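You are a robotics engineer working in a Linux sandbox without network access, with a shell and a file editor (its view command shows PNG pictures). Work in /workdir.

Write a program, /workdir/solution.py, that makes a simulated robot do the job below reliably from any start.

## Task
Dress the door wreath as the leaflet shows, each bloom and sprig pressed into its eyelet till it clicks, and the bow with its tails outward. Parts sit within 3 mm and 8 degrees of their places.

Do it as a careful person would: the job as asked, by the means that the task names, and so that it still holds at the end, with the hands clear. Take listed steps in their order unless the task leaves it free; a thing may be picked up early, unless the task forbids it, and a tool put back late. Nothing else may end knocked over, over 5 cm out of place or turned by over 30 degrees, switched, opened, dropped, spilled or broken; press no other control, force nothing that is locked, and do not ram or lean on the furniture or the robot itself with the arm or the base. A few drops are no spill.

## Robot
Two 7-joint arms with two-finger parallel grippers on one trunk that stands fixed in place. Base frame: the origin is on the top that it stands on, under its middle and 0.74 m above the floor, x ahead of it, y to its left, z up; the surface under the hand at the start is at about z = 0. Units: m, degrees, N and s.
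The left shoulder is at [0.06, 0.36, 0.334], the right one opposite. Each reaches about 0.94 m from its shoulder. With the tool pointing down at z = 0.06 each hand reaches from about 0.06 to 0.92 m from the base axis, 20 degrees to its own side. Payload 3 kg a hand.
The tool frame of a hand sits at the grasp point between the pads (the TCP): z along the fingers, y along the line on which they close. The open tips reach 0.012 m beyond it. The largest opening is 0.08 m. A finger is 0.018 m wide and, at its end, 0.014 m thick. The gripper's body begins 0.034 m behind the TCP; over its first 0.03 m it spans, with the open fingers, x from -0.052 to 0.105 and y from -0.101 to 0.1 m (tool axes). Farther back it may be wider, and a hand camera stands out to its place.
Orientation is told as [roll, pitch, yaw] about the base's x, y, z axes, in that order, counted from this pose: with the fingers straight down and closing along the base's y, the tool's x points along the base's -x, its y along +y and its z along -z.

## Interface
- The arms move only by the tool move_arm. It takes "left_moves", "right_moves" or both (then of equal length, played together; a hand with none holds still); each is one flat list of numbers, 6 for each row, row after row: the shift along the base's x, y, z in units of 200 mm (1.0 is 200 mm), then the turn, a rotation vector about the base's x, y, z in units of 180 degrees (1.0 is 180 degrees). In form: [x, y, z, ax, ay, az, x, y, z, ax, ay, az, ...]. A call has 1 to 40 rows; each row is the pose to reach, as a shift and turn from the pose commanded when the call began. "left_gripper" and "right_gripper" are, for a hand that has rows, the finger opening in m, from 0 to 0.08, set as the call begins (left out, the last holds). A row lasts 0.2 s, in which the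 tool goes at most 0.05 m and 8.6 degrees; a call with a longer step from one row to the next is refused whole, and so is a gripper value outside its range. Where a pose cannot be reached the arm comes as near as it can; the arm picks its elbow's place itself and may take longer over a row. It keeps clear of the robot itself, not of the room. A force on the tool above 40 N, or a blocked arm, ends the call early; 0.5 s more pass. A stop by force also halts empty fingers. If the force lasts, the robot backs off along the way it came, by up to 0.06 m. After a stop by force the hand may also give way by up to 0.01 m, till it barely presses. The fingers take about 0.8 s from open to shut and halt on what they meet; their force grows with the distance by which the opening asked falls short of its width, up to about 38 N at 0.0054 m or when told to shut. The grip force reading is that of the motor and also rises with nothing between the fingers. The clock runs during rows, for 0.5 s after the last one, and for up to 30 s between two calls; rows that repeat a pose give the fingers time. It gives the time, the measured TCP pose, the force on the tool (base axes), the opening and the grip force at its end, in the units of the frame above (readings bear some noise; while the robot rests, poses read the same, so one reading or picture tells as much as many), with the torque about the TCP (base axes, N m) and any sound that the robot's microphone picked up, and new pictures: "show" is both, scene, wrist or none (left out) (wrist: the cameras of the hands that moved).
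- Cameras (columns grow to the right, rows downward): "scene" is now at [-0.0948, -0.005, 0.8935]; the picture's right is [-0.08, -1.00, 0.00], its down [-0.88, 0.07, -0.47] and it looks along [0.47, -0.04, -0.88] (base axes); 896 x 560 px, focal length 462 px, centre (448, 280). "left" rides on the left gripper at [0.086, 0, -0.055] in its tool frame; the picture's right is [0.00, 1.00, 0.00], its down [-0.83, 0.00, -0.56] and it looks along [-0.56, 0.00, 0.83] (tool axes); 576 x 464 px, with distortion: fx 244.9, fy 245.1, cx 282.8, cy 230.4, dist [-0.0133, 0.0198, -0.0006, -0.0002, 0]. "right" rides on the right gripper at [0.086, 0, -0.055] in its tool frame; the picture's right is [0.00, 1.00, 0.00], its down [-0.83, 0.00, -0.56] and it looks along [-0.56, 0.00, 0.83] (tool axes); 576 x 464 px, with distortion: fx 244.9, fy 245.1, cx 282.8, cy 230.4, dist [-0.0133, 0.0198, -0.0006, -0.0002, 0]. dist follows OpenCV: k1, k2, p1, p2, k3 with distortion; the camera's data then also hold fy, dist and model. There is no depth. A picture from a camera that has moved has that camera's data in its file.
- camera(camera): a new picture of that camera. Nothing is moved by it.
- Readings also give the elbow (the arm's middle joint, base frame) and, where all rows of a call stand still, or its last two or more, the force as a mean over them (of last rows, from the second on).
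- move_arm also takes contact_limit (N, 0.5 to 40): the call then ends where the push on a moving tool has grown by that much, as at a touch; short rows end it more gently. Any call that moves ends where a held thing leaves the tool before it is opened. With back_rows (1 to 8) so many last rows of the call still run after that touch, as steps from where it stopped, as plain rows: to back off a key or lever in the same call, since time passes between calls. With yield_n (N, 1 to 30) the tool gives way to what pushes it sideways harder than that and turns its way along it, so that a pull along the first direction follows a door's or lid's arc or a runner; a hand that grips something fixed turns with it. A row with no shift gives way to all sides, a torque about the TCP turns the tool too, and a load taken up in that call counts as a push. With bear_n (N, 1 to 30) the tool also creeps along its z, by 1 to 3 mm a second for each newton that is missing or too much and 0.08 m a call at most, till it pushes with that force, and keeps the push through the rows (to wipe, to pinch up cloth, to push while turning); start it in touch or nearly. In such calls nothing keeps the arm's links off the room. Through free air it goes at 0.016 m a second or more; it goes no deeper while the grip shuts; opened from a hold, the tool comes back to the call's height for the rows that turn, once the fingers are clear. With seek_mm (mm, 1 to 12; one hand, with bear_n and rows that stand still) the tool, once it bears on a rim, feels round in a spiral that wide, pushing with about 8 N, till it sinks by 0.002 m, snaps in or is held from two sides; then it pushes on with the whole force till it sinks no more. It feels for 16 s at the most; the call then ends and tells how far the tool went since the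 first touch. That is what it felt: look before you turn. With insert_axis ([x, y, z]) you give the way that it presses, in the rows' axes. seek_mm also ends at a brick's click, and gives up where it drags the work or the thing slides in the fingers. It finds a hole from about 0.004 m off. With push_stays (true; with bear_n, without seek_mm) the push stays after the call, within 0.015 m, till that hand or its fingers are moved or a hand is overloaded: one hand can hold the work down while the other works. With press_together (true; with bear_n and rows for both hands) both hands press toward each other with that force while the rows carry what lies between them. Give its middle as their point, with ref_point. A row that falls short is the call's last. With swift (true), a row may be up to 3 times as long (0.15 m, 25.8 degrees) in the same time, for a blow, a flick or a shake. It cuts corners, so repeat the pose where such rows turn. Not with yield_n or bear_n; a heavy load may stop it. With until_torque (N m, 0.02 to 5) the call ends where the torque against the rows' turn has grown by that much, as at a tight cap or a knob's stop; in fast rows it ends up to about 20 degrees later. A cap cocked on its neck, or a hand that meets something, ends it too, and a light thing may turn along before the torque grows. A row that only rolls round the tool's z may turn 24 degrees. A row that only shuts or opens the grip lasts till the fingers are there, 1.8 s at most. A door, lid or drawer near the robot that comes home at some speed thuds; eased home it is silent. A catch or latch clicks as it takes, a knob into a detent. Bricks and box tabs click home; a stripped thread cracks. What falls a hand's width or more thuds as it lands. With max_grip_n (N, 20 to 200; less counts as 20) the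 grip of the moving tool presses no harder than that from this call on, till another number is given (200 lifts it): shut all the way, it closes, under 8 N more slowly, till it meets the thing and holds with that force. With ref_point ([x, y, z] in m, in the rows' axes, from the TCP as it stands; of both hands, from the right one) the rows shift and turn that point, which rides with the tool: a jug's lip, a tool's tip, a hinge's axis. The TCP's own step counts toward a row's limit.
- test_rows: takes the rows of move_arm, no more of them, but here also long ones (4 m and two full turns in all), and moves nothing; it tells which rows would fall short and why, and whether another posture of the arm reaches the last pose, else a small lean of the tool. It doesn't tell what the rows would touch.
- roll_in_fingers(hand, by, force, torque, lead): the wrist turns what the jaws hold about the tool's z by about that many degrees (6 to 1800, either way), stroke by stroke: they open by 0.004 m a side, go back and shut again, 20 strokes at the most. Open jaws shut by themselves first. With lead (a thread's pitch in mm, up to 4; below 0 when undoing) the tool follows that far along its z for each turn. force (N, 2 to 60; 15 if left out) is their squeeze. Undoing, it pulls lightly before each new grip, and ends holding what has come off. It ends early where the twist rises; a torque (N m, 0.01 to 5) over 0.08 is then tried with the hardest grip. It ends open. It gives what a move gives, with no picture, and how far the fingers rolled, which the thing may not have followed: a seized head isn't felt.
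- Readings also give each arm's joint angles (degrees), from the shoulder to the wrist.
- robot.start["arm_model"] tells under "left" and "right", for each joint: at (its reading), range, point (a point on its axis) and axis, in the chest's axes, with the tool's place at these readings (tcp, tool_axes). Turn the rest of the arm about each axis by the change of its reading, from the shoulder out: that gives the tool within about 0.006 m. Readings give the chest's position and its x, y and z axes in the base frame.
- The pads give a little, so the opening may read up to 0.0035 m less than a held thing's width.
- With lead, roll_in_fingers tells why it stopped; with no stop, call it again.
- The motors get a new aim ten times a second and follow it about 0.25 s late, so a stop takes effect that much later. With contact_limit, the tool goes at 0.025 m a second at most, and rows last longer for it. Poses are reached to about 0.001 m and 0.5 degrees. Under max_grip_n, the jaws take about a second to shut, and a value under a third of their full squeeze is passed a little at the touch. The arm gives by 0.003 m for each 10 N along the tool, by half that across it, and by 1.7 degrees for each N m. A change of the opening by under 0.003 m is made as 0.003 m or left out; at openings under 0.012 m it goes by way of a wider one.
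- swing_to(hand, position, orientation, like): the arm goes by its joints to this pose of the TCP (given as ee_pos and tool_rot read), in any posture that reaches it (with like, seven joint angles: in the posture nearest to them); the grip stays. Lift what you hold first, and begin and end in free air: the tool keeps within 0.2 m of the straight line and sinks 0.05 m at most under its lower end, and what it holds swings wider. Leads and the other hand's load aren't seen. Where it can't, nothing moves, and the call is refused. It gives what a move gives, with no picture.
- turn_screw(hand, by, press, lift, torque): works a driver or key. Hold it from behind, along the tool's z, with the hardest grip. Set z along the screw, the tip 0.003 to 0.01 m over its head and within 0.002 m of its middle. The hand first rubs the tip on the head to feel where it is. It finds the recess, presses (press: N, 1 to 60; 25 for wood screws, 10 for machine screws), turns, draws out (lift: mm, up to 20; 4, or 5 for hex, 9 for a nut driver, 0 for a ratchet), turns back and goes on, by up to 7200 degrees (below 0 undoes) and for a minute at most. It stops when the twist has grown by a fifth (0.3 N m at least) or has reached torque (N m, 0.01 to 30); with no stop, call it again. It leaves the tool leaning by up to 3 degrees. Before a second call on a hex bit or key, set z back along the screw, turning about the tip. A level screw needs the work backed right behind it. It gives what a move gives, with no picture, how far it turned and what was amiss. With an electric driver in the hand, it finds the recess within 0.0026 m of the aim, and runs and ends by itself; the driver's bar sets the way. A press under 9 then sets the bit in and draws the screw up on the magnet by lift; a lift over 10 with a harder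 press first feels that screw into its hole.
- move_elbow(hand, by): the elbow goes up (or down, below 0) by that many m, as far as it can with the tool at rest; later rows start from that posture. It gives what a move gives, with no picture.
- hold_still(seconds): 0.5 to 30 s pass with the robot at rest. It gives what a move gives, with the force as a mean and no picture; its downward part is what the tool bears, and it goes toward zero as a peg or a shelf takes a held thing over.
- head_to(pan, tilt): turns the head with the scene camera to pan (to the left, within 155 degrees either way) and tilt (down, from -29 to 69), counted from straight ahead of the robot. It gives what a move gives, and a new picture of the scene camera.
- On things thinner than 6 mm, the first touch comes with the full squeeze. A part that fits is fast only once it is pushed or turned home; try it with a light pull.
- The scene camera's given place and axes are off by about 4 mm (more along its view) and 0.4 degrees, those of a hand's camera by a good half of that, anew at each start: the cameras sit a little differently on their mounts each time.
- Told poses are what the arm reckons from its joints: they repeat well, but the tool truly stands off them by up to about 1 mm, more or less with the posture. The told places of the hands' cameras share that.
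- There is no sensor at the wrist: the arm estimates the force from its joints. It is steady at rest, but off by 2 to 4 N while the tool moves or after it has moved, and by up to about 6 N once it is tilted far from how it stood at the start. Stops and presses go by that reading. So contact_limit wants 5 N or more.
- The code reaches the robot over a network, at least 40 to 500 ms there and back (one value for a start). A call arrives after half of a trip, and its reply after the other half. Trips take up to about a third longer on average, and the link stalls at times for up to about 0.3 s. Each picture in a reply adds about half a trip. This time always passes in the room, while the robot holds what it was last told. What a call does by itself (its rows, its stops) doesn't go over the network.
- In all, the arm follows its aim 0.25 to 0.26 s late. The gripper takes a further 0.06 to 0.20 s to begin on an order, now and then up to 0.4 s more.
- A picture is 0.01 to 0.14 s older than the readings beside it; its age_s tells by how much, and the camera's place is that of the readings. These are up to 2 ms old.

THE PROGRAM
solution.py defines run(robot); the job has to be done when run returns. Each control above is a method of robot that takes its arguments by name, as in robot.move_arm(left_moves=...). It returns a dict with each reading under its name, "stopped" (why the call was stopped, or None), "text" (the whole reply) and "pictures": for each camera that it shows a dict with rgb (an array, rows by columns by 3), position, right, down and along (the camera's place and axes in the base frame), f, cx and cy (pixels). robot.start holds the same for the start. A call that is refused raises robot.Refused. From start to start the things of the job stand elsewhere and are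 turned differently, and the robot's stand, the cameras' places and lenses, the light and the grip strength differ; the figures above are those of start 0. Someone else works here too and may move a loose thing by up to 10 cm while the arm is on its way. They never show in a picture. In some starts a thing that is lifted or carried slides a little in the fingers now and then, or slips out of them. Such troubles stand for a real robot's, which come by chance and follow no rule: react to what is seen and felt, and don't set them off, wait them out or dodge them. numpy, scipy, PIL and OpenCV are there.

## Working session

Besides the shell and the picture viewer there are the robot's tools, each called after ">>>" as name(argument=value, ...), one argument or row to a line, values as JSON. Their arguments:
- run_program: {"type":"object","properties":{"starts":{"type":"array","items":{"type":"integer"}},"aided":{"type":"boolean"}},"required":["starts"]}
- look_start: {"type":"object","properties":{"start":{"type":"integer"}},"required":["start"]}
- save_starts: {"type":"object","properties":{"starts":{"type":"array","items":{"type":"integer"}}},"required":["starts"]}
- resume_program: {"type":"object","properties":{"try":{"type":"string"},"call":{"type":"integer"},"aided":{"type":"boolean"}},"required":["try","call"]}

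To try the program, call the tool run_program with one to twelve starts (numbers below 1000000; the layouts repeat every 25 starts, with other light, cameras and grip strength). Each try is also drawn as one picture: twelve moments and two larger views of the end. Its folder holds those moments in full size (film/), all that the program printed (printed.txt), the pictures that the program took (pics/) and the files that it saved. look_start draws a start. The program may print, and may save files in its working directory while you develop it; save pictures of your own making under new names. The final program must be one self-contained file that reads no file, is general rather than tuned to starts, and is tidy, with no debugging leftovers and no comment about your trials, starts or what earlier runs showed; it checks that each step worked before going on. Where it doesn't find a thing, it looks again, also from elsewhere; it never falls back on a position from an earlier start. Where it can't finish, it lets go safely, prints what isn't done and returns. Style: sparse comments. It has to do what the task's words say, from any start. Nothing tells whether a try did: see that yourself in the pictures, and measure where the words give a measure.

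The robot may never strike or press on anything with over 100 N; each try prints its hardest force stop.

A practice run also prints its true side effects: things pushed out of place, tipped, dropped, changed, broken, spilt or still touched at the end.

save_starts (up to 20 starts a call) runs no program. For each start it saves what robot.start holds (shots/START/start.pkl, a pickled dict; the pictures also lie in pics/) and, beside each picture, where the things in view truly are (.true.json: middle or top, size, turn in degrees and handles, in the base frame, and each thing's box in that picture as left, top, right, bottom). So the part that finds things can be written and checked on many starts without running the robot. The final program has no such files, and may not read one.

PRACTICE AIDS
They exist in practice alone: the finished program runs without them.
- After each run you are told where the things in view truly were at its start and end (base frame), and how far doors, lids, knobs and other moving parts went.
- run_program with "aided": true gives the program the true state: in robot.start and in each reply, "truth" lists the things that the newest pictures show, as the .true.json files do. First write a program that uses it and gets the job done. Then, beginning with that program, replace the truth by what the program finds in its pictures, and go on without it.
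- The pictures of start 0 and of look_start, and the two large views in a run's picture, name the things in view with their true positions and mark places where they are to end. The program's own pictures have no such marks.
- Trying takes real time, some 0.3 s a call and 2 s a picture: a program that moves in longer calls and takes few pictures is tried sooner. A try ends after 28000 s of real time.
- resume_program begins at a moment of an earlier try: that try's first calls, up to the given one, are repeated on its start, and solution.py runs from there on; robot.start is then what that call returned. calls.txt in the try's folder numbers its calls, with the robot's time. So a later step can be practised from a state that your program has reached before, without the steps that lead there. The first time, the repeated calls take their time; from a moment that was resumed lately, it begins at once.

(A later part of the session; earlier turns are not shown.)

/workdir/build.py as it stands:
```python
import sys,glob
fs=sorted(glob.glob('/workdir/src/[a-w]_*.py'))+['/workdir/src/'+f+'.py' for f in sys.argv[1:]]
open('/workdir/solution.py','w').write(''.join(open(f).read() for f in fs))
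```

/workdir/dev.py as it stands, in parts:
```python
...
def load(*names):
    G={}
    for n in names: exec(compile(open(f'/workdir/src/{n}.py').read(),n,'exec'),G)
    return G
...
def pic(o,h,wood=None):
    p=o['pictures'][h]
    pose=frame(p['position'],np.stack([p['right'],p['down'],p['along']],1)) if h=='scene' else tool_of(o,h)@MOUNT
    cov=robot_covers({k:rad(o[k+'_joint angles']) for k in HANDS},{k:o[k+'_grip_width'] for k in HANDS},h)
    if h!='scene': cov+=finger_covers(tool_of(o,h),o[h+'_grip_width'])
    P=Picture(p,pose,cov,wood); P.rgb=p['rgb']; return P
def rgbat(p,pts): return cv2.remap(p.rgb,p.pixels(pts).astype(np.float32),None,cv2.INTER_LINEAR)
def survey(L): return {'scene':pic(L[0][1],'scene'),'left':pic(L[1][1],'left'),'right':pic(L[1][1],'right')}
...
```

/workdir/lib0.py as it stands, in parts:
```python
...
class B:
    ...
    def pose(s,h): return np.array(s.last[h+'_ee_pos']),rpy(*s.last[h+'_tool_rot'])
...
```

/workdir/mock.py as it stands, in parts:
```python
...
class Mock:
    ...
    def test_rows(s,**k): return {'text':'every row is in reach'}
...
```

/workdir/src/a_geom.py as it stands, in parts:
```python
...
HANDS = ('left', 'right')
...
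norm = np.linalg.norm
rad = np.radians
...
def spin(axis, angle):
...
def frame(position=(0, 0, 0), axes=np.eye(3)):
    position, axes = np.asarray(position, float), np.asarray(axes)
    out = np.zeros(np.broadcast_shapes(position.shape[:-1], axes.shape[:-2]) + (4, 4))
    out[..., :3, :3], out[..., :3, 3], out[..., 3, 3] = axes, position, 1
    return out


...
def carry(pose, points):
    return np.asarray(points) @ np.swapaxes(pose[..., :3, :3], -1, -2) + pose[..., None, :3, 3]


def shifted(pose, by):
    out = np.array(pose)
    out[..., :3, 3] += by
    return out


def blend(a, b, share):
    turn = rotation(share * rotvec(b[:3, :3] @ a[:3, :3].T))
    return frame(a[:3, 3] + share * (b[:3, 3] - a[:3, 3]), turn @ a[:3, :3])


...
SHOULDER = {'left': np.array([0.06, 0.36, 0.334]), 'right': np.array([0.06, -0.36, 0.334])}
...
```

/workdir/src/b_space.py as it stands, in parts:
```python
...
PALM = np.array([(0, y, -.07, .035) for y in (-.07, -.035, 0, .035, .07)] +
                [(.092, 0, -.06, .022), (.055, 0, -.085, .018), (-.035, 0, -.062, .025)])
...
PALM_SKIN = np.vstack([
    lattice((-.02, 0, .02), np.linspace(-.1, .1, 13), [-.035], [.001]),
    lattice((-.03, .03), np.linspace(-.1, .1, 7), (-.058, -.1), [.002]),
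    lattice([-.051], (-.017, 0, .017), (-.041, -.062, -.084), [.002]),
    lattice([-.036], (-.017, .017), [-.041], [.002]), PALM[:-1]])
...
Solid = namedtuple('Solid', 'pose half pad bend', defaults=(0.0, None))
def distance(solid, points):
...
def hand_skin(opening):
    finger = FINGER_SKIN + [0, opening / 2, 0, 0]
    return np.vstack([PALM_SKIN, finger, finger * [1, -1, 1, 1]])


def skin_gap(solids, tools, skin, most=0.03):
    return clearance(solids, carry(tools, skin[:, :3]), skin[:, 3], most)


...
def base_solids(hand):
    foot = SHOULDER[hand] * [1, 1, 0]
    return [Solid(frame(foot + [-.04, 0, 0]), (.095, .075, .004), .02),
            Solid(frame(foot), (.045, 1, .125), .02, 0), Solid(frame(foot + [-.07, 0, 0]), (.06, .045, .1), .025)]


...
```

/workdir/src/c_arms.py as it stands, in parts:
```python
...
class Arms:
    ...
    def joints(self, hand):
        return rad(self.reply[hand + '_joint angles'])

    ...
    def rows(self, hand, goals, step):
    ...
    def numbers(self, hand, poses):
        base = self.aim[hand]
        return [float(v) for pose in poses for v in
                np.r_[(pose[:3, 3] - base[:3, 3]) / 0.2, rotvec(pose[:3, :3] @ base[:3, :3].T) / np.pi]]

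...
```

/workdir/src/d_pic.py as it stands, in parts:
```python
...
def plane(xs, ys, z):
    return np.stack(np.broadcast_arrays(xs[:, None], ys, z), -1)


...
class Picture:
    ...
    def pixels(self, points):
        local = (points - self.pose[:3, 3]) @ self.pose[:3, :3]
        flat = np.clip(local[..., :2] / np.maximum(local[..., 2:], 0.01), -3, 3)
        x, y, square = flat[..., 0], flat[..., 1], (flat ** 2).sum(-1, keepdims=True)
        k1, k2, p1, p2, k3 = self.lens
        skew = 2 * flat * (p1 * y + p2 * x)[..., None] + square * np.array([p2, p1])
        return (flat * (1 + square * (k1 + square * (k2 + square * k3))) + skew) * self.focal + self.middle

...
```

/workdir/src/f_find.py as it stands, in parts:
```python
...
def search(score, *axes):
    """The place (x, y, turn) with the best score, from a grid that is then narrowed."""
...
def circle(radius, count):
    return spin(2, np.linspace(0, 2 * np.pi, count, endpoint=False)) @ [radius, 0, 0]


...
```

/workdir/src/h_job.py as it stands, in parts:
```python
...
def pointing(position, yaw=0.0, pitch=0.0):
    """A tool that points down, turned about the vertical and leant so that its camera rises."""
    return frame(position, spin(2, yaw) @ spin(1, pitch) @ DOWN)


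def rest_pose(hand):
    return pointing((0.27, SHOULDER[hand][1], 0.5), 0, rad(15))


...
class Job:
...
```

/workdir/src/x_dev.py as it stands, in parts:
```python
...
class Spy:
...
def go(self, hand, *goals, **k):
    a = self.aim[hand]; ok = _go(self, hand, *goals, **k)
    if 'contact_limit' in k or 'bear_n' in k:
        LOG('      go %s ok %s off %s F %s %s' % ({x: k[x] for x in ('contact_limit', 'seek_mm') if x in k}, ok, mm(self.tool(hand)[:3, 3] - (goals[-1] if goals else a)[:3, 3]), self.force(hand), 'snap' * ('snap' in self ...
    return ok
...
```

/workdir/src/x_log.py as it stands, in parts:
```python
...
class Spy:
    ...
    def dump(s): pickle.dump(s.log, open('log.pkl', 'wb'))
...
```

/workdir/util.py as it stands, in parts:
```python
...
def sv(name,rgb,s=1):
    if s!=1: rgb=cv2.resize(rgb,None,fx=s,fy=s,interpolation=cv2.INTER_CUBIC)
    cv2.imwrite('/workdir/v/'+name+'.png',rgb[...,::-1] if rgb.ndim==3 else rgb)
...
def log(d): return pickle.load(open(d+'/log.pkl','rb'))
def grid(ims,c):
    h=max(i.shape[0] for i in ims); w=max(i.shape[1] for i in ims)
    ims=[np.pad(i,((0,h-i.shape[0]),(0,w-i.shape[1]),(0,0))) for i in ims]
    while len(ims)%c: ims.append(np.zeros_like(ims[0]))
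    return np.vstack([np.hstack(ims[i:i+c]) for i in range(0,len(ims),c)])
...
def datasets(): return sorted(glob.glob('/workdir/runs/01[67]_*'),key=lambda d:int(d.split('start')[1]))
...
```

```bash
cd /workdir && for r in 009 010 011 012 014 015; do echo == $r; head -c 900 runs/${r}_start0/printed.txt; done; cat > t.py <<'EOF'
from dev import *
ims=[]
for d in datasets()[:1]:
    L=log(d);S=survey(L)
    for k,z in (('scene',.012),('left',.012)):
        pts=plane(np.arange(.25,-.15,-.001),np.arange(.56,.16,-.001),z); im=rgbat(S[k],pts)
        for s in base_solids('left'):
            D=distance(s,pts*[1,1,0]+[0,0,.003]); im[np.abs(D)<.0006]=(255,0,0)
        ims.append(im)
    o=[o for t,o in L if t=='mast'][0]
for d in datasets():
    for t,o in log(d):
        for h in HANDS:
            if h in o['pictures'] and isinstance(t,tuple):
                p=pic(o,h,np.zeros(3,np.float32)); u=p.pixels(np.array([.1,.33,.02]))
                if 80<u[0]<500 and 60<u[1]<300 and norm(p.pose[:3,3]-[.1,.33,.02])<.33 and len(ims)<6:
                    im=p.rgb.copy(); pts=plane(np.arange(.25,-.15,-.001),np.arange(.56,.16,-.001),0.003).reshape(-1,3)
                    for s in base_solids('left'):
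                        for q in p.pixels(pts[np.abs(distance(s,pts))<.0005]).astype(int): cv2.circle(im,tuple(q.tolist()),0,(255,0,0))
                    ims.append(im[:400,int(np.clip(u[0]-200,0,176)):][:,:400])
sv('a',grid(ims,3))
EOF
python t.py
```

```text
== 009
 l 1.8 p [419.9 400.2 299.2] e [-0.1  0.2 -0.8] 0.2 F [2.8, -1.8, 0.3] w 0.0799
 r 4.5 p [ 419.2 -399.9  299.7] e [-0.8  0.1 -0.3] 0.2 F [0.0, -0.7, -0.2] w 0.0799
-50 0.15 -90 right hand would fall short: row 3, 4 (row 3: joint 4 at its end (1 is at the shoulder); short by 0.102 m and 0.0 degrees; no clear posture reaches the last pose from here)
-50 0.15 -45 right hand would fall short: row 3, 4 (row 3: joint 4 at its end (1 is at the shoulder); short by 0.103 m and 0.0 degrees; no clear posture reaches the last pose from here; it does with the tool turned by [11.0, 10.0, 0.0] degrees about the base axes)
-50 0.15 0 right hand would fall short: row 3, 4 (row 3: joint 4 at its end (1 is at the shoulder); short by 0.103 m and 0.0 degrees; no clear posture reaches the last pose from here)
-50 0.15 45 right hand would fall short: row 3, 4 (row 3: joint 4 at its end (1 is at the shoulder); == 010
 l 1.8 p [419.9 400.2 299.2] e [-0.1  0.2 -0.8] 0.2 F [2.8, -1.8, 0.3] w 0.0799
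 r 4.5 p [ 419.2 -399.9  299.7] e [-0.8  0.1 -0.3] 0.2 F [0.0, -0.7, -0.2] w 0.0799
plain dt 1.4 want [  8. -23.   2. 164.   1.  38.   9.] got [  9. -23.   1. 164.   0.  38.  10.] e [-0.2 -0.4  0. ] 0.1 [0.6, 0.1, 0.5]
still r 7.4 p [ 399.7 -300.5  200. ] e [-0.3 -0.5  0. ] 0.1 F [0.7, 0.0, 0.4] w 0.0799
     J [  9. -23.   1. 164.   0.  38.  10.]
above REFUSED it found no way there; nothing moved
Traceback (most recent call last):
  File "solution.py", line 145, in run
    q=pick(h,P,R,np.radians(b.last[h+'_joint angles']))
  File "solution.py", line 121, in pick
    return Q[s.argmax()]
plain dt 1.4 want [  8. -23.   2. 164.   1.  38.   9.] got [  9. -23.   1. 164.   0.  38.  10.] e [-0.2 -0.4  0. ] 0.1 [0.6, 0.1, 0.5]
still r 7.4 p [ 399.7 -300.5  200. ] e [-0.3 -0.5  0. ] 0.1 F [0.7, 0.0, 0.4] w 0.0799
     J [  9. -23.   1. 164.   0.  38.  10.]
Traceback (most recent call last):
  File "solution.py", line 155, in run
    q=near([0.28,-0.2,0.15],R,ref); print(np.round(np.degrees(q)))
  File "solution.py", line 152, in near
    return Q[(((Q-np.radians(ref))**2).sum(1)+0.01/np.minimum(Q-LO,HI-Q)== 012
idle 3.7 [  0. -44.  -0. 118.  -0. 106.   0.] e [-0.3  0.2  0.1] 0.2 [ 0.8 -2.  -0.6]
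   #4 ! swing_to ['the right wrist leant on something, up to 58 N', 'stops so far: 1', 'stopped (right hand): the arm was blocked; the commanded pose is now the measured one']
   #4 posture off [ -6. -44.   3. 118.   2. 107.  -3.] [ 17.  39.   1.  -7.  -2. -32.  18.]
Traceback (most recent call last):
  File "solution.py", line 434, in run
    idle(h)
    ~~~~^^^
  File "solution.py", line 431, in idle
    s = sp(h); A.travel(s, s.ranked(tool_at([0.33, SHOULDER[h][1], 0.6], 0))[0][0]); rep(h, 'idle')
               ~~~~~~~~^^^^^^^^^^^^^^^^^^^^^^^^^^^^^^^^^^^^^^^^^^^^^^^^^^^^^^^^^^^^
idle 2.8 [  0. -53.   0. 130.   0. 103.   0.] e [-0.1  0.  -0.3] 0.3 [-0.2 -1.6 -1.8]
idle 6.7 [ -4. -53.   2. 130.   2. 103.  -3.] e [-0.1 -0.4 -0.1] 0.3 [0.4 0.7 0.2]
== right [ 0.176 -0.225  0.031] 0
try -105 [  6.   5.  51. 165. 161. -12.   1.] [ 30.   8.  34. 167. 145.  -8.  24.] gap [54. 45. 37. 29. 20.] 30.0
there in 2 13.9 [  5.   5.  53. 165. 161. -12.   2.] e [-0.7 -0.2  0.5] 0.2 [-0.1 -0.1  0. ]
True
down 15.8 [ 29.   8.  36. 167. 143.  -8.  27.] e [-0.5  0.4  0.6] 0.1 [ 0.2 -1.   0.2]
still 17.8 [ 29.   8.  36. 167. 143.  -8.  27.] e [-0.5  0.4  0.6] 0.1 [ 0.2 -1.1  0.3]
up 19.5 [  4.   5.  54. 165. 160. -12.   3.] e [-0.1 -0.3  0. ] 0.1 [ 0.6 -0.5 -0.5]
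idle 25.2 [ -4. -53.   2. 130.   2. 103.  -3.] e [-0.7 -0.3  0.4] 0.1 [0.6 0.  0.4]
== right [ 0.186 -0.301  0.031] 40
try 15 [124.  40. -83. 169.  50.  70. -33.] [121.  37. -77. 170.  53.  65. -33.] gap [13. 13. 12. 11. 10.]== 015
   #46 posture off [ 67.   2.  -1. 157.   0.  21. -24.] [-5. -0.  5.  0. -0. -0. -0.]
no clear way for the left arm
no clear way for the left arm
   #150 posture off [ 67.   2.  -1. 157.   0.  21. -24.] [-5. -0.  5.  0. -1. -0.  0.]
left hand would fall short: row 16, 17, 18, 19, 20, 21, 22, 23, 24, 25, 26, 27, 28, 29, 30, 31, 32, 33, 34, 35, 36, 37, 38, 39, 40 (row 16: the arm would meet the other arm; short by 0.008 m and 0.0 degrees; no clear posture reaches the last pose from here)
left hand would fall short: row 16, 17, 18, 19, 20, 21, 22, 23, 24, 25, 26, 27, 28, 29, 30, 31, 32, 33, 34, 35, 36, 37, 38, 39, 40 (row 16: the arm would meet the robot's body; short by 0.008 m and 0.0 degrees; no clear posture reaches the last pose from here)
left hand would fall short: row 14, 15, 16, 17, 18, 19, 20, 21, 22, 23, 24, 25, 26, 27, 28, 29, 30, 31, 32, 33, 34, 35, 36, 37, 38, 39, 40 (row 14: 
```

View /workdir/v/a.png

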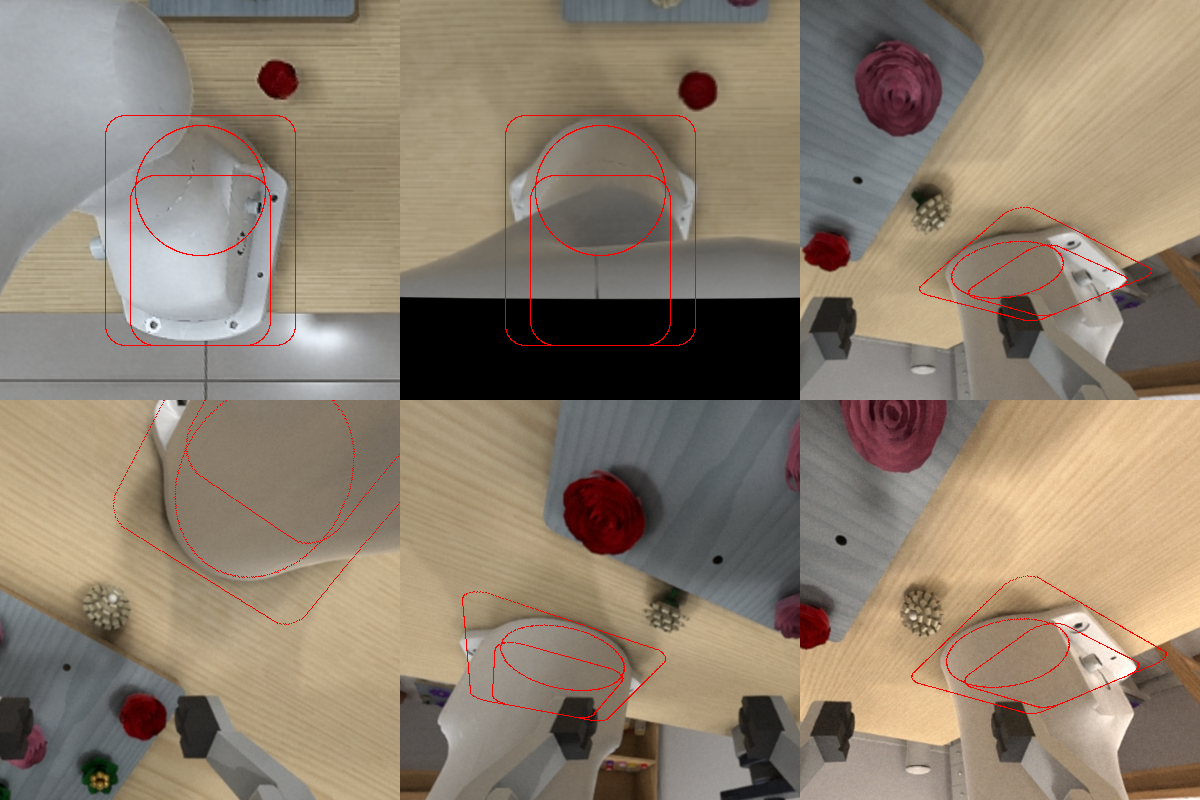

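```bash
cd /workdir && cat > src/x_probe.py <<'EOF'


import re
def run(robot):
    r = Spy(robot); J = Job(r); A = J.arms; out = []
    for hand in HANDS:
        A.go(hand, pointing((0.38, np.clip(A.aim[hand][1, 3], -0.36, 0.5), 0.34)), rest_pose(hand), step=0.04, opening=0.056)
    print({h: np.degrees(A.joints(h)).round() for h in HANDS})
    A.go('right', pointing((0.35, -0.1, 0.3)), pointing((0.3, 0.05, 0.15)), step=0.04)
    B = SHOULDER['left'] * [1, 1, 0]
    rs = 0.2 - 0.003 * np.arange(38)
    for opening in (0.056, 0.044):
      A.go('right', opening=opening)
      for az in (-15, -40, -65, -90):
        u = spin(2, rad(az)) @ X
        for pitch, dy, z in ((0, 0, .03), (15, 0, .03), (30, 0, .03), (45, 0, .03), (55, 0, .03), (45, 30, .03), (45, -30, .03), (45, 60, .03), (45, -60, .03), (45, 0, .018), (45, 0, .07), (-25, 180, .03), (-25, 150, .03), (-25, 210, .03), (-10, 180, .03), (0, 90, .03)):
            if opening < .05 and abs(pitch) < 20: continue
            yaw = az + 180 + dy
            poses = [pointing(B + x * u + z * Z, rad(yaw), rad(pitch)) for x in rs]
            pre = [blend(A.aim['right'], shifted(poses[0], .03 * u + .05 * Z), s) for s in (.5, 1)]
            t = r.r.test_rows(right_moves=A.numbers('right', pre + poses))['text']
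            out.append((opening, az, pitch, dy, z, poses, t))
    pickle.dump((out, {h: A.joints(h) for h in HANDS}), open('probe.pkl', 'wb'))
EOF
python build.py x_dev x_probe
```

```text
(no output)
```

>>> run_program(
  starts=[0],
  aided=true,
)

```text
start 0: the program ran to its end; ended at 34 s after 117 calls; force stops 0; side effects: none; picture: runs/018_start0/film.png
truly, at the start (base frame, m): wreath ring middle [0.337, 0.011, 0.01], turned -91.0 degrees; leaf sprig middle [0.342, 0.468, 0.018], turned -111.0 degrees; wreath rose middle [0.259, -0.181, 0.027], turned -90.0 degrees; pompom flower middle [0.33, -0.325, 0.025], turned -90.0 degrees; wreath rose middle [0.259, 0.227, 0.027], turned -90.0 degrees; leaf sprig middle [0.403, 0.299, 0.025], turned -90.0 degrees; wreath rose middle [0.33, -0.253, 0.027], turned -90.0 degrees; pompom flower middle [0.259, 0.299, 0.025], turned -90.0 degrees; wreath rose middle [0.403, 0.371, 0.027], turned -90.0 degrees; leaf sprig middle [0.264, -0.423, 0.018], turned -143.0 degrees; wreath rose middle [0.161, 0.269, 0.021], turned 74.0 degrees; pompom flower middle [0.331, 0.227, 0.025], turned -90.0 degrees; wreath rose middle [0.186, -0.301, 0.021], turned 152.0 degrees; leaf sprig middle [0.402, -0.254, 0.025], turned -90.0 degrees; wreath rose middle [0.331, 0.299, 0.027], turned -90.0 degrees; pompom flower middle [0.176, -0.225, 0.019], turned 13.0 degrees
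truly, at the end (base frame, m): wreath ring middle [0.337, 0.011, 0.01], turned -91.0 degrees; leaf sprig middle [0.342, 0.468, 0.018], turned -111.0 degrees; wreath rose middle [0.259, -0.181, 0.027], turned -90.0 degrees; pompom flower middle [0.33, -0.325, 0.025], turned -90.0 degrees; wreath rose middle [0.259, 0.227, 0.027], turned -90.0 degrees; leaf sprig middle [0.403, 0.299, 0.025], turned -90.0 degrees; wreath rose middle [0.33, -0.253, 0.027], turned -90.0 degrees; pompom flower middle [0.259, 0.299, 0.025], turned -90.0 degrees; wreath rose middle [0.403, 0.371, 0.027], turned -90.0 degrees; leaf sprig middle [0.264, -0.423, 0.018], turned -143.0 degrees; wreath rose middle [0.161, 0.269, 0.021], turned 74.0 degrees; pompom flower middle [0.331, 0.227, 0.025], turned -90.0 degrees; wreath rose middle [0.186, -0.301, 0.021], turned 152.0 degrees; leaf sprig middle [0.402, -0.254, 0.025], turned -90.0 degrees; wreath rose middle [0.331, 0.299, 0.027], turned -90.0 degrees; pompom flower middle [0.176, -0.225, 0.019], turned 13.0 degrees
{'left': array([  6., -51.,  -3., 134.,  -1., 112.,   4.]), 'right': array([ 12., -51.,  -7., 134.,  -3., 112.,   7.])}
```

```bash
cd /workdir && cat > t.py <<'EOF'
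from dev import *
import re
out,Q=pickle.load(open('runs/018_start0/probe.pkl','rb'))
print(out[3][-1]);rows={}
for op,az,pitch,dy,z,poses,t in out:
    m=re.search(r'\(row (\d+): ([^;]*); short by ([\d.]+)',t)
    k=int(m.group(1))-3 if m else 38
    why={'the arm would meet the other arm':'O',"the arm would meet the robot's body":'B'}.get(m.group(2),'J') if m else '-'
    rows.setdefault((op,pitch,dy,z),[]).append('%s%3d/%s'%(why,200-3*k,m.group(3)[2:] if m else ''))
for k,v in rows.items(): print(k,v)
EOF
python t.py
```

```text
right hand would fall short: row 2, 3, 4, 5, 6, 7, 8, 9, 10, 11, 12, 13, 14, 15, 16, 17, 18, 19, 20, 21, 22, 23, 24, 25, 26, 27, 28, 29, 30, 31, 32, 33, 34, 35, 36, 37, 38, 39, 40 (row 2: the arm would meet the other arm; short by 0.063 m and 40.0 degrees; no clear posture reaches the last pose from here)
(0.056, 0, 0, 0.03) ['B152/004', 'B152/005', 'B152/004', 'O164/003']
(0.056, 15, 0, 0.03) ['B176/006', 'B179/003', 'O188/005', 'O203/026']
(0.056, 30, 0, 0.03) ['O200/024', 'O203/011', 'O203/026', 'O203/056']
(0.056, 45, 0, 0.03) ['O203/063', 'O203/035', 'O203/035', 'O203/059']
(0.056, 55, 0, 0.03) ['O203/08', 'O203/052', 'O203/041', 'O203/051']
(0.056, 45, 30, 0.03) ['O203/079', 'O203/063', 'O203/066', 'O203/1']
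(0.056, 45, -30, 0.03) ['O203/064', 'O203/018', 'B200/045', 'B200/044']
(0.056, 45, 60, 0.03) ['J203/027', 'J203/056', 'O203/079', 'O203/123']
(0.056, 45, -60, 0.03) ['J203/037', 'B200/058', 'B200/058', 'B200/056']
(0.056, 45, 0, 0.018) ['O203/051', 'O203/03', 'O203/032', 'O203/056']
(0.056, 45, 0, 0.07) ['O203/071', 'O203/044', 'O203/039', 'O203/061']
(0.056, -25, 180, 0.03) ['B203/005', 'B200/06', 'B203/035', 'B203/104']
(0.056, -25, 150, 0.03) ['O203/039', 'O203/04', 'B203/059', 'B203/113']
(0.056, -25, 210, 0.03) ['B200/013', 'B200/01', 'O203/025', 'B203/09']
(0.056, -10, 180, 0.03) ['B200/045', 'B200/046', 'B203/01', 'B203/09']
(0.056, 0, 90, 0.03) ['B203/064', 'B203/064', 'B203/083', 'B200/005']
(0.044, 30, 0, 0.03) ['O200/024', 'O203/011', 'O203/026', 'O203/056']
(0.044, 45, 0, 0.03) ['O203/063', 'O203/035', 'O203/035', 'O203/059']
(0.044, 55, 0, 0.03) ['O203/08', 'O203/052', 'O203/041', 'O203/051']
(0.044, 45, 30, 0.03) ['O203/079', 'O203/063', 'O203/066', 'O203/1']
(0.044, 45, -30, 0.03) ['O203/064', 'O203/018', 'B200/045', 'B200/044']
(0.044, 45, 60, 0.03) ['J203/027', 'J203/056', 'O203/079', 'O203/123']
(0.044, 45, -60, 0.03) ['J203/037', 'B200/058', 'B200/058', 'B200/056']
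(0.044, 45, 0, 0.018) ['O203/051', 'O203/03', 'O203/032', 'O203/056']
(0.044, 45, 0, 0.07) ['O203/071', 'O203/044', 'O203/039', 'O203/061']
(0.044, -25, 180, 0.03) ['B203/005', 'B200/06', 'B203/035', 'B203/104']
(0.044, -25, 150, 0.03) ['O203/039', 'O203/04', 'B203/059', 'B203/113']
(0.044, -25, 210, 0.03) ['B200/013', 'B200/01', 'O203/025', 'B203/09']
```

```bash
cd /workdir && sed -i 's/yaw = az + 180 + dy/yaw = az + dy/; s/(-25, 180, .03), (-25, 150, .03), (-25, 210, .03), (-10, 180, .03), (0, 90, .03)/(30, 30, .03), (30, -30, .03), (-25, 180, .03), (-25, 150, .03), (-10, 180, .03), (0, 90, .03)/' src/x_probe.py && python build.py x_dev x_probe && sed -i 's/018_start0/019_start13/' t.py
```

```text
(no output)
```

>>> run_program(
  starts=[13],
  aided=true,
)

```text
start 13: the program ran to its end; ended at 42 s after 125 calls; force stops 0; side effects: none; picture: runs/019_start13/film.png
truly, at the start (base frame, m): wreath ring middle [0.355, 0.122, 0.01], turned -88.0 degrees; wreath rose middle [0.257, -0.078, 0.027], turned -90.0 degrees; pompom flower middle [0.329, -0.222, 0.025], turned -90.0 degrees; wreath rose middle [0.259, 0.333, 0.027], turned -91.0 degrees; leaf sprig middle [0.405, 0.402, 0.025], turned -91.0 degrees; wreath rose middle [0.329, -0.15, 0.027], turned -90.0 degrees; pompom flower middle [0.261, 0.405, 0.025], turned -91.0 degrees; wreath rose middle [0.407, 0.474, 0.027], turned -91.0 degrees; leaf sprig middle [0.329, -0.078, 0.025], turned -90.0 degrees; pompom flower middle [0.331, 0.331, 0.025], turned -91.0 degrees; wreath rose middle [0.167, -0.124, 0.021], turned 100.0 degrees; leaf sprig middle [0.401, -0.15, 0.025], turned -90.0 degrees; wreath rose middle [0.333, 0.403, 0.027], turned -91.0 degrees;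 pompom flower middle [0.181, -0.223, 0.019], turned 124.0 degrees; wreath rose middle [0.401, -0.078, 0.027], turned -90.0 degrees; wreath bow middle [0.467, 0.4, 0.021], turned -91.0 degrees
truly, at the end (base frame, m): wreath ring middle [0.355, 0.122, 0.01], turned -88.0 degrees; wreath rose middle [0.257, -0.078, 0.027], turned -90.0 degrees; pompom flower middle [0.329, -0.222, 0.025], turned -90.0 degrees; wreath rose middle [0.259, 0.333, 0.027], turned -91.0 degrees; leaf sprig middle [0.405, 0.402, 0.025], turned -91.0 degrees; wreath rose middle [0.329, -0.15, 0.027], turned -90.0 degrees; pompom flower middle [0.261, 0.405, 0.025], turned -91.0 degrees; wreath rose middle [0.407, 0.474, 0.027], turned -91.0 degrees; leaf sprig middle [0.329, -0.078, 0.025], turned -90.0 degrees; pompom flower middle [0.331, 0.331, 0.025], turned -91.0 degrees; wreath rose middle [0.167, -0.124, 0.021], turned 100.0 degrees; leaf sprig middle [0.401, -0.15, 0.025], turned -90.0 degrees; wreath rose middle [0.333, 0.403, 0.027], turned -91.0 degrees; pompom flower middle [0.181, -0.223, 0.019], turned 124.0 degrees; wreath rose middle [0.401, -0.078, 0.027], turned -90.0 degrees; wreath bow middle [0.467, 0.4, 0.021], turned -91.0 degrees
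{'left': array([-16., -52.,   9., 134.,   4., 112., -10.]), 'right': array([ 29., -40.,   2., 142.,   4.,  84.,  29.])}
```

```bash
cd /workdir && python t.py | tail -n +2
```

```text
(0.056, 0, 0, 0.03) ['B200/024', 'B200/027', 'B200/027', 'B203/078']
(0.056, 15, 0, 0.03) ['B185/006', 'B188/004', 'B188/004', 'B203/048']
(0.056, 30, 0, 0.03) ['B158/005', 'B161/004', 'B161/003', 'O176/005']
(0.056, 45, 0, 0.03) ['B131/005', 'B134/003', 'B134/003', 'B203/022']
(0.056, 55, 0, 0.03) ['B113/005', 'B116/003', 'B116/003', 'J203/029']
(0.056, 45, 30, 0.03) ['B134/004', 'B134/005', 'B134/005', 'B131/006']
(0.056, 45, -30, 0.03) ['B134/003', 'B134/005', 'B134/005', 'B203/056']
(0.056, 45, 60, 0.03) ['J203/031', 'B152/004', 'B155/003', 'B155/004']
(0.056, 45, -60, 0.03) ['B155/004', 'B155/005', 'B203/031', 'B203/097']
(0.056, 45, 0, 0.018) ['B131/005', 'B134/003', 'B134/003', 'B203/025']
(0.056, 45, 0, 0.07) ['B110/006', 'B113/003', 'B110/006', 'B203/014']
(0.056, 30, 30, 0.03) ['B155/005', 'B155/006', 'B155/005', 'O152/006']
(0.056, 30, -30, 0.03) ['B155/003', 'B155/005', 'B155/006', 'B203/047']
(0.056, -25, 180, 0.03) ['B128/003', 'B128/005', 'B128/004', 'B128/003']
(0.056, -25, 150, 0.03) ['B131/005', 'B134/003', 'B134/003', 'B203/027']
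(0.056, -10, 180, 0.03) ['B143/004', 'B143/005', 'B143/005', 'B143/003']
(0.056, 0, 90, 0.03) ['B200/015', 'B200/017', 'B200/017', 'B200/013']
(0.044, 30, 0, 0.03) ['B158/005', 'B161/004', 'B161/003', 'O176/005']
(0.044, 45, 0, 0.03) ['B131/005', 'B134/003', 'B134/003', 'B203/022']
(0.044, 55, 0, 0.03) ['B113/005', 'B116/003', 'B116/003', 'J203/029']
(0.044, 45, 30, 0.03) ['B134/004', 'B134/005', 'B134/005', 'B131/006']
(0.044, 45, -30, 0.03) ['B134/003', 'B134/005', 'B134/005', 'B203/056']
(0.044, 45, 60, 0.03) ['J203/031', 'B152/004', 'B155/003', 'B155/004']
(0.044, 45, -60, 0.03) ['B155/004', 'B155/005', 'B203/031', 'B203/097']
(0.044, 45, 0, 0.018) ['B131/005', 'B134/003', 'B134/003', 'B203/025']
(0.044, 45, 0, 0.07) ['B113/004', 'B113/005', 'B113/005', 'B203/014']
(0.044, 30, 30, 0.03) ['B155/005', 'B155/006', 'B155/005', 'O152/006']
(0.044, 30, -30, 0.03) ['B155/003', 'B155/005', 'B155/006', 'B203/047']
(0.044, -25, 180, 0.03) ['B128/003', 'B128/005', 'B128/004', 'B128/003']
(0.044, -25, 150, 0.03) ['B131/005', 'B134/003', 'B134/003', 'B203/027']
```

```bash
cd /workdir && cat > t.py <<'EOF'
from dev import *
import re
D=[]
for f in ('018_start0','019_start13'):
  out,Q=pickle.load(open('runs/%s/probe.pkl'%f,'rb'))
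  for op,az,pitch,dy,z,poses,t in out:
    m=re.search(r'\(row (\d+): ([^;]*); short by ([\d.]+)',t)
    if not m or 'body' not in m.group(2) or az not in (-40,-15) or op<.05: continue
    k=int(m.group(1))-3; s=float(m.group(3))
    if k<0 or s>.03: continue
    u=spin(2,rad(az))@X; T=shifted(poses[k],s*u)
    col=Solid(frame((.06,.36,0)),(.045,1,.125),.02,0)
    d=distance(col,carry(T,PALM[:,:3]))-PALM[:,3]; fs=hand_skin(op)[len(PALM_SKIN):]
    fl=distance(col,carry(T,[[0,0,-.135]]))[0]-.047
    if az==-40: print(f[:3],pitch,dy,z,'r %.0f'%(norm(T[:2,3]-[.06,.36])*1e3),'palm',np.round(d*1e3).astype(int),'flange %.0f'%(fl*1e3),'finger %.0f'%(1e3*skin_gap([col],T,fs,.2)))
EOF
python t.py
```

```text
018 0 0 0.03 r 157 palm [ 72  61  57  61  72 162 129  32] flange 52 finger 85
018 15 0 0.03 r 182 palm [ 78  68  64  68  78 168 130  42] flange 41 finger 107
018 -25 210 0.03 r 210 palm [132 107  85  68  56  41  59 125] flange 54 finger 101
019 0 0 0.03 r 227 palm [138 130 127 130 138  48  89 172] flange 119 finger 154
019 15 0 0.03 r 192 palm [121 113 110 113 121  32  78 152] flange 118 finger 117
019 30 0 0.03 r 165 palm [112 103 100 103 112  28  77 136] flange 122 finger 89
019 45 0 0.03 r 137 palm [ 99  90  86  90  99  28  75 116] flange 120 finger 60
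019 55 0 0.03 r 119 palm [ 90  80  76  80  90  30  74 100] flange 118 finger 43
019 45 30 0.03 r 139 palm [120  99  84  73  70  34  75 111] flange 115 finger 44
019 45 -30 0.03 r 139 palm [ 70  73  84  99 120  34  75 111] flange 115 finger 44
019 45 60 0.03 r 156 palm [141 113  86  62  43  60  85 109] flange 108 finger 48
019 45 -60 0.03 r 160 palm [ 47  66  90 117 145  64  89 113] flange 112 finger 52
019 45 0 0.018 r 137 palm [ 99  90  86  90  99  27  75 116] flange 120 finger 60
019 45 0 0.07 r 116 palm [80 69 65 69 80 29 64 95] flange 104 finger 40
019 30 30 0.03 r 161 palm [130 109  92  80  75  34  74 126] flange 111 finger 66
019 30 -30 0.03 r 160 palm [ 74  79  91 108 129  33  73 125] flange 110 finger 65
019 -25 180 0.03 r 133 palm [ 77  66  63  66  77 155 136  37] flange 81 finger 58
019 -25 150 0.03 r 137 palm [103  81  63  52  48 150 133  42] flange 79 finger 44
019 -10 180 0.03 r 148 palm [ 75  64  60  64  75 162 134  34] flange 65 finger 75
019 0 90 0.03 r 217 palm [187 152 117  82  47 149 141 130] flange 110 finger 97
```

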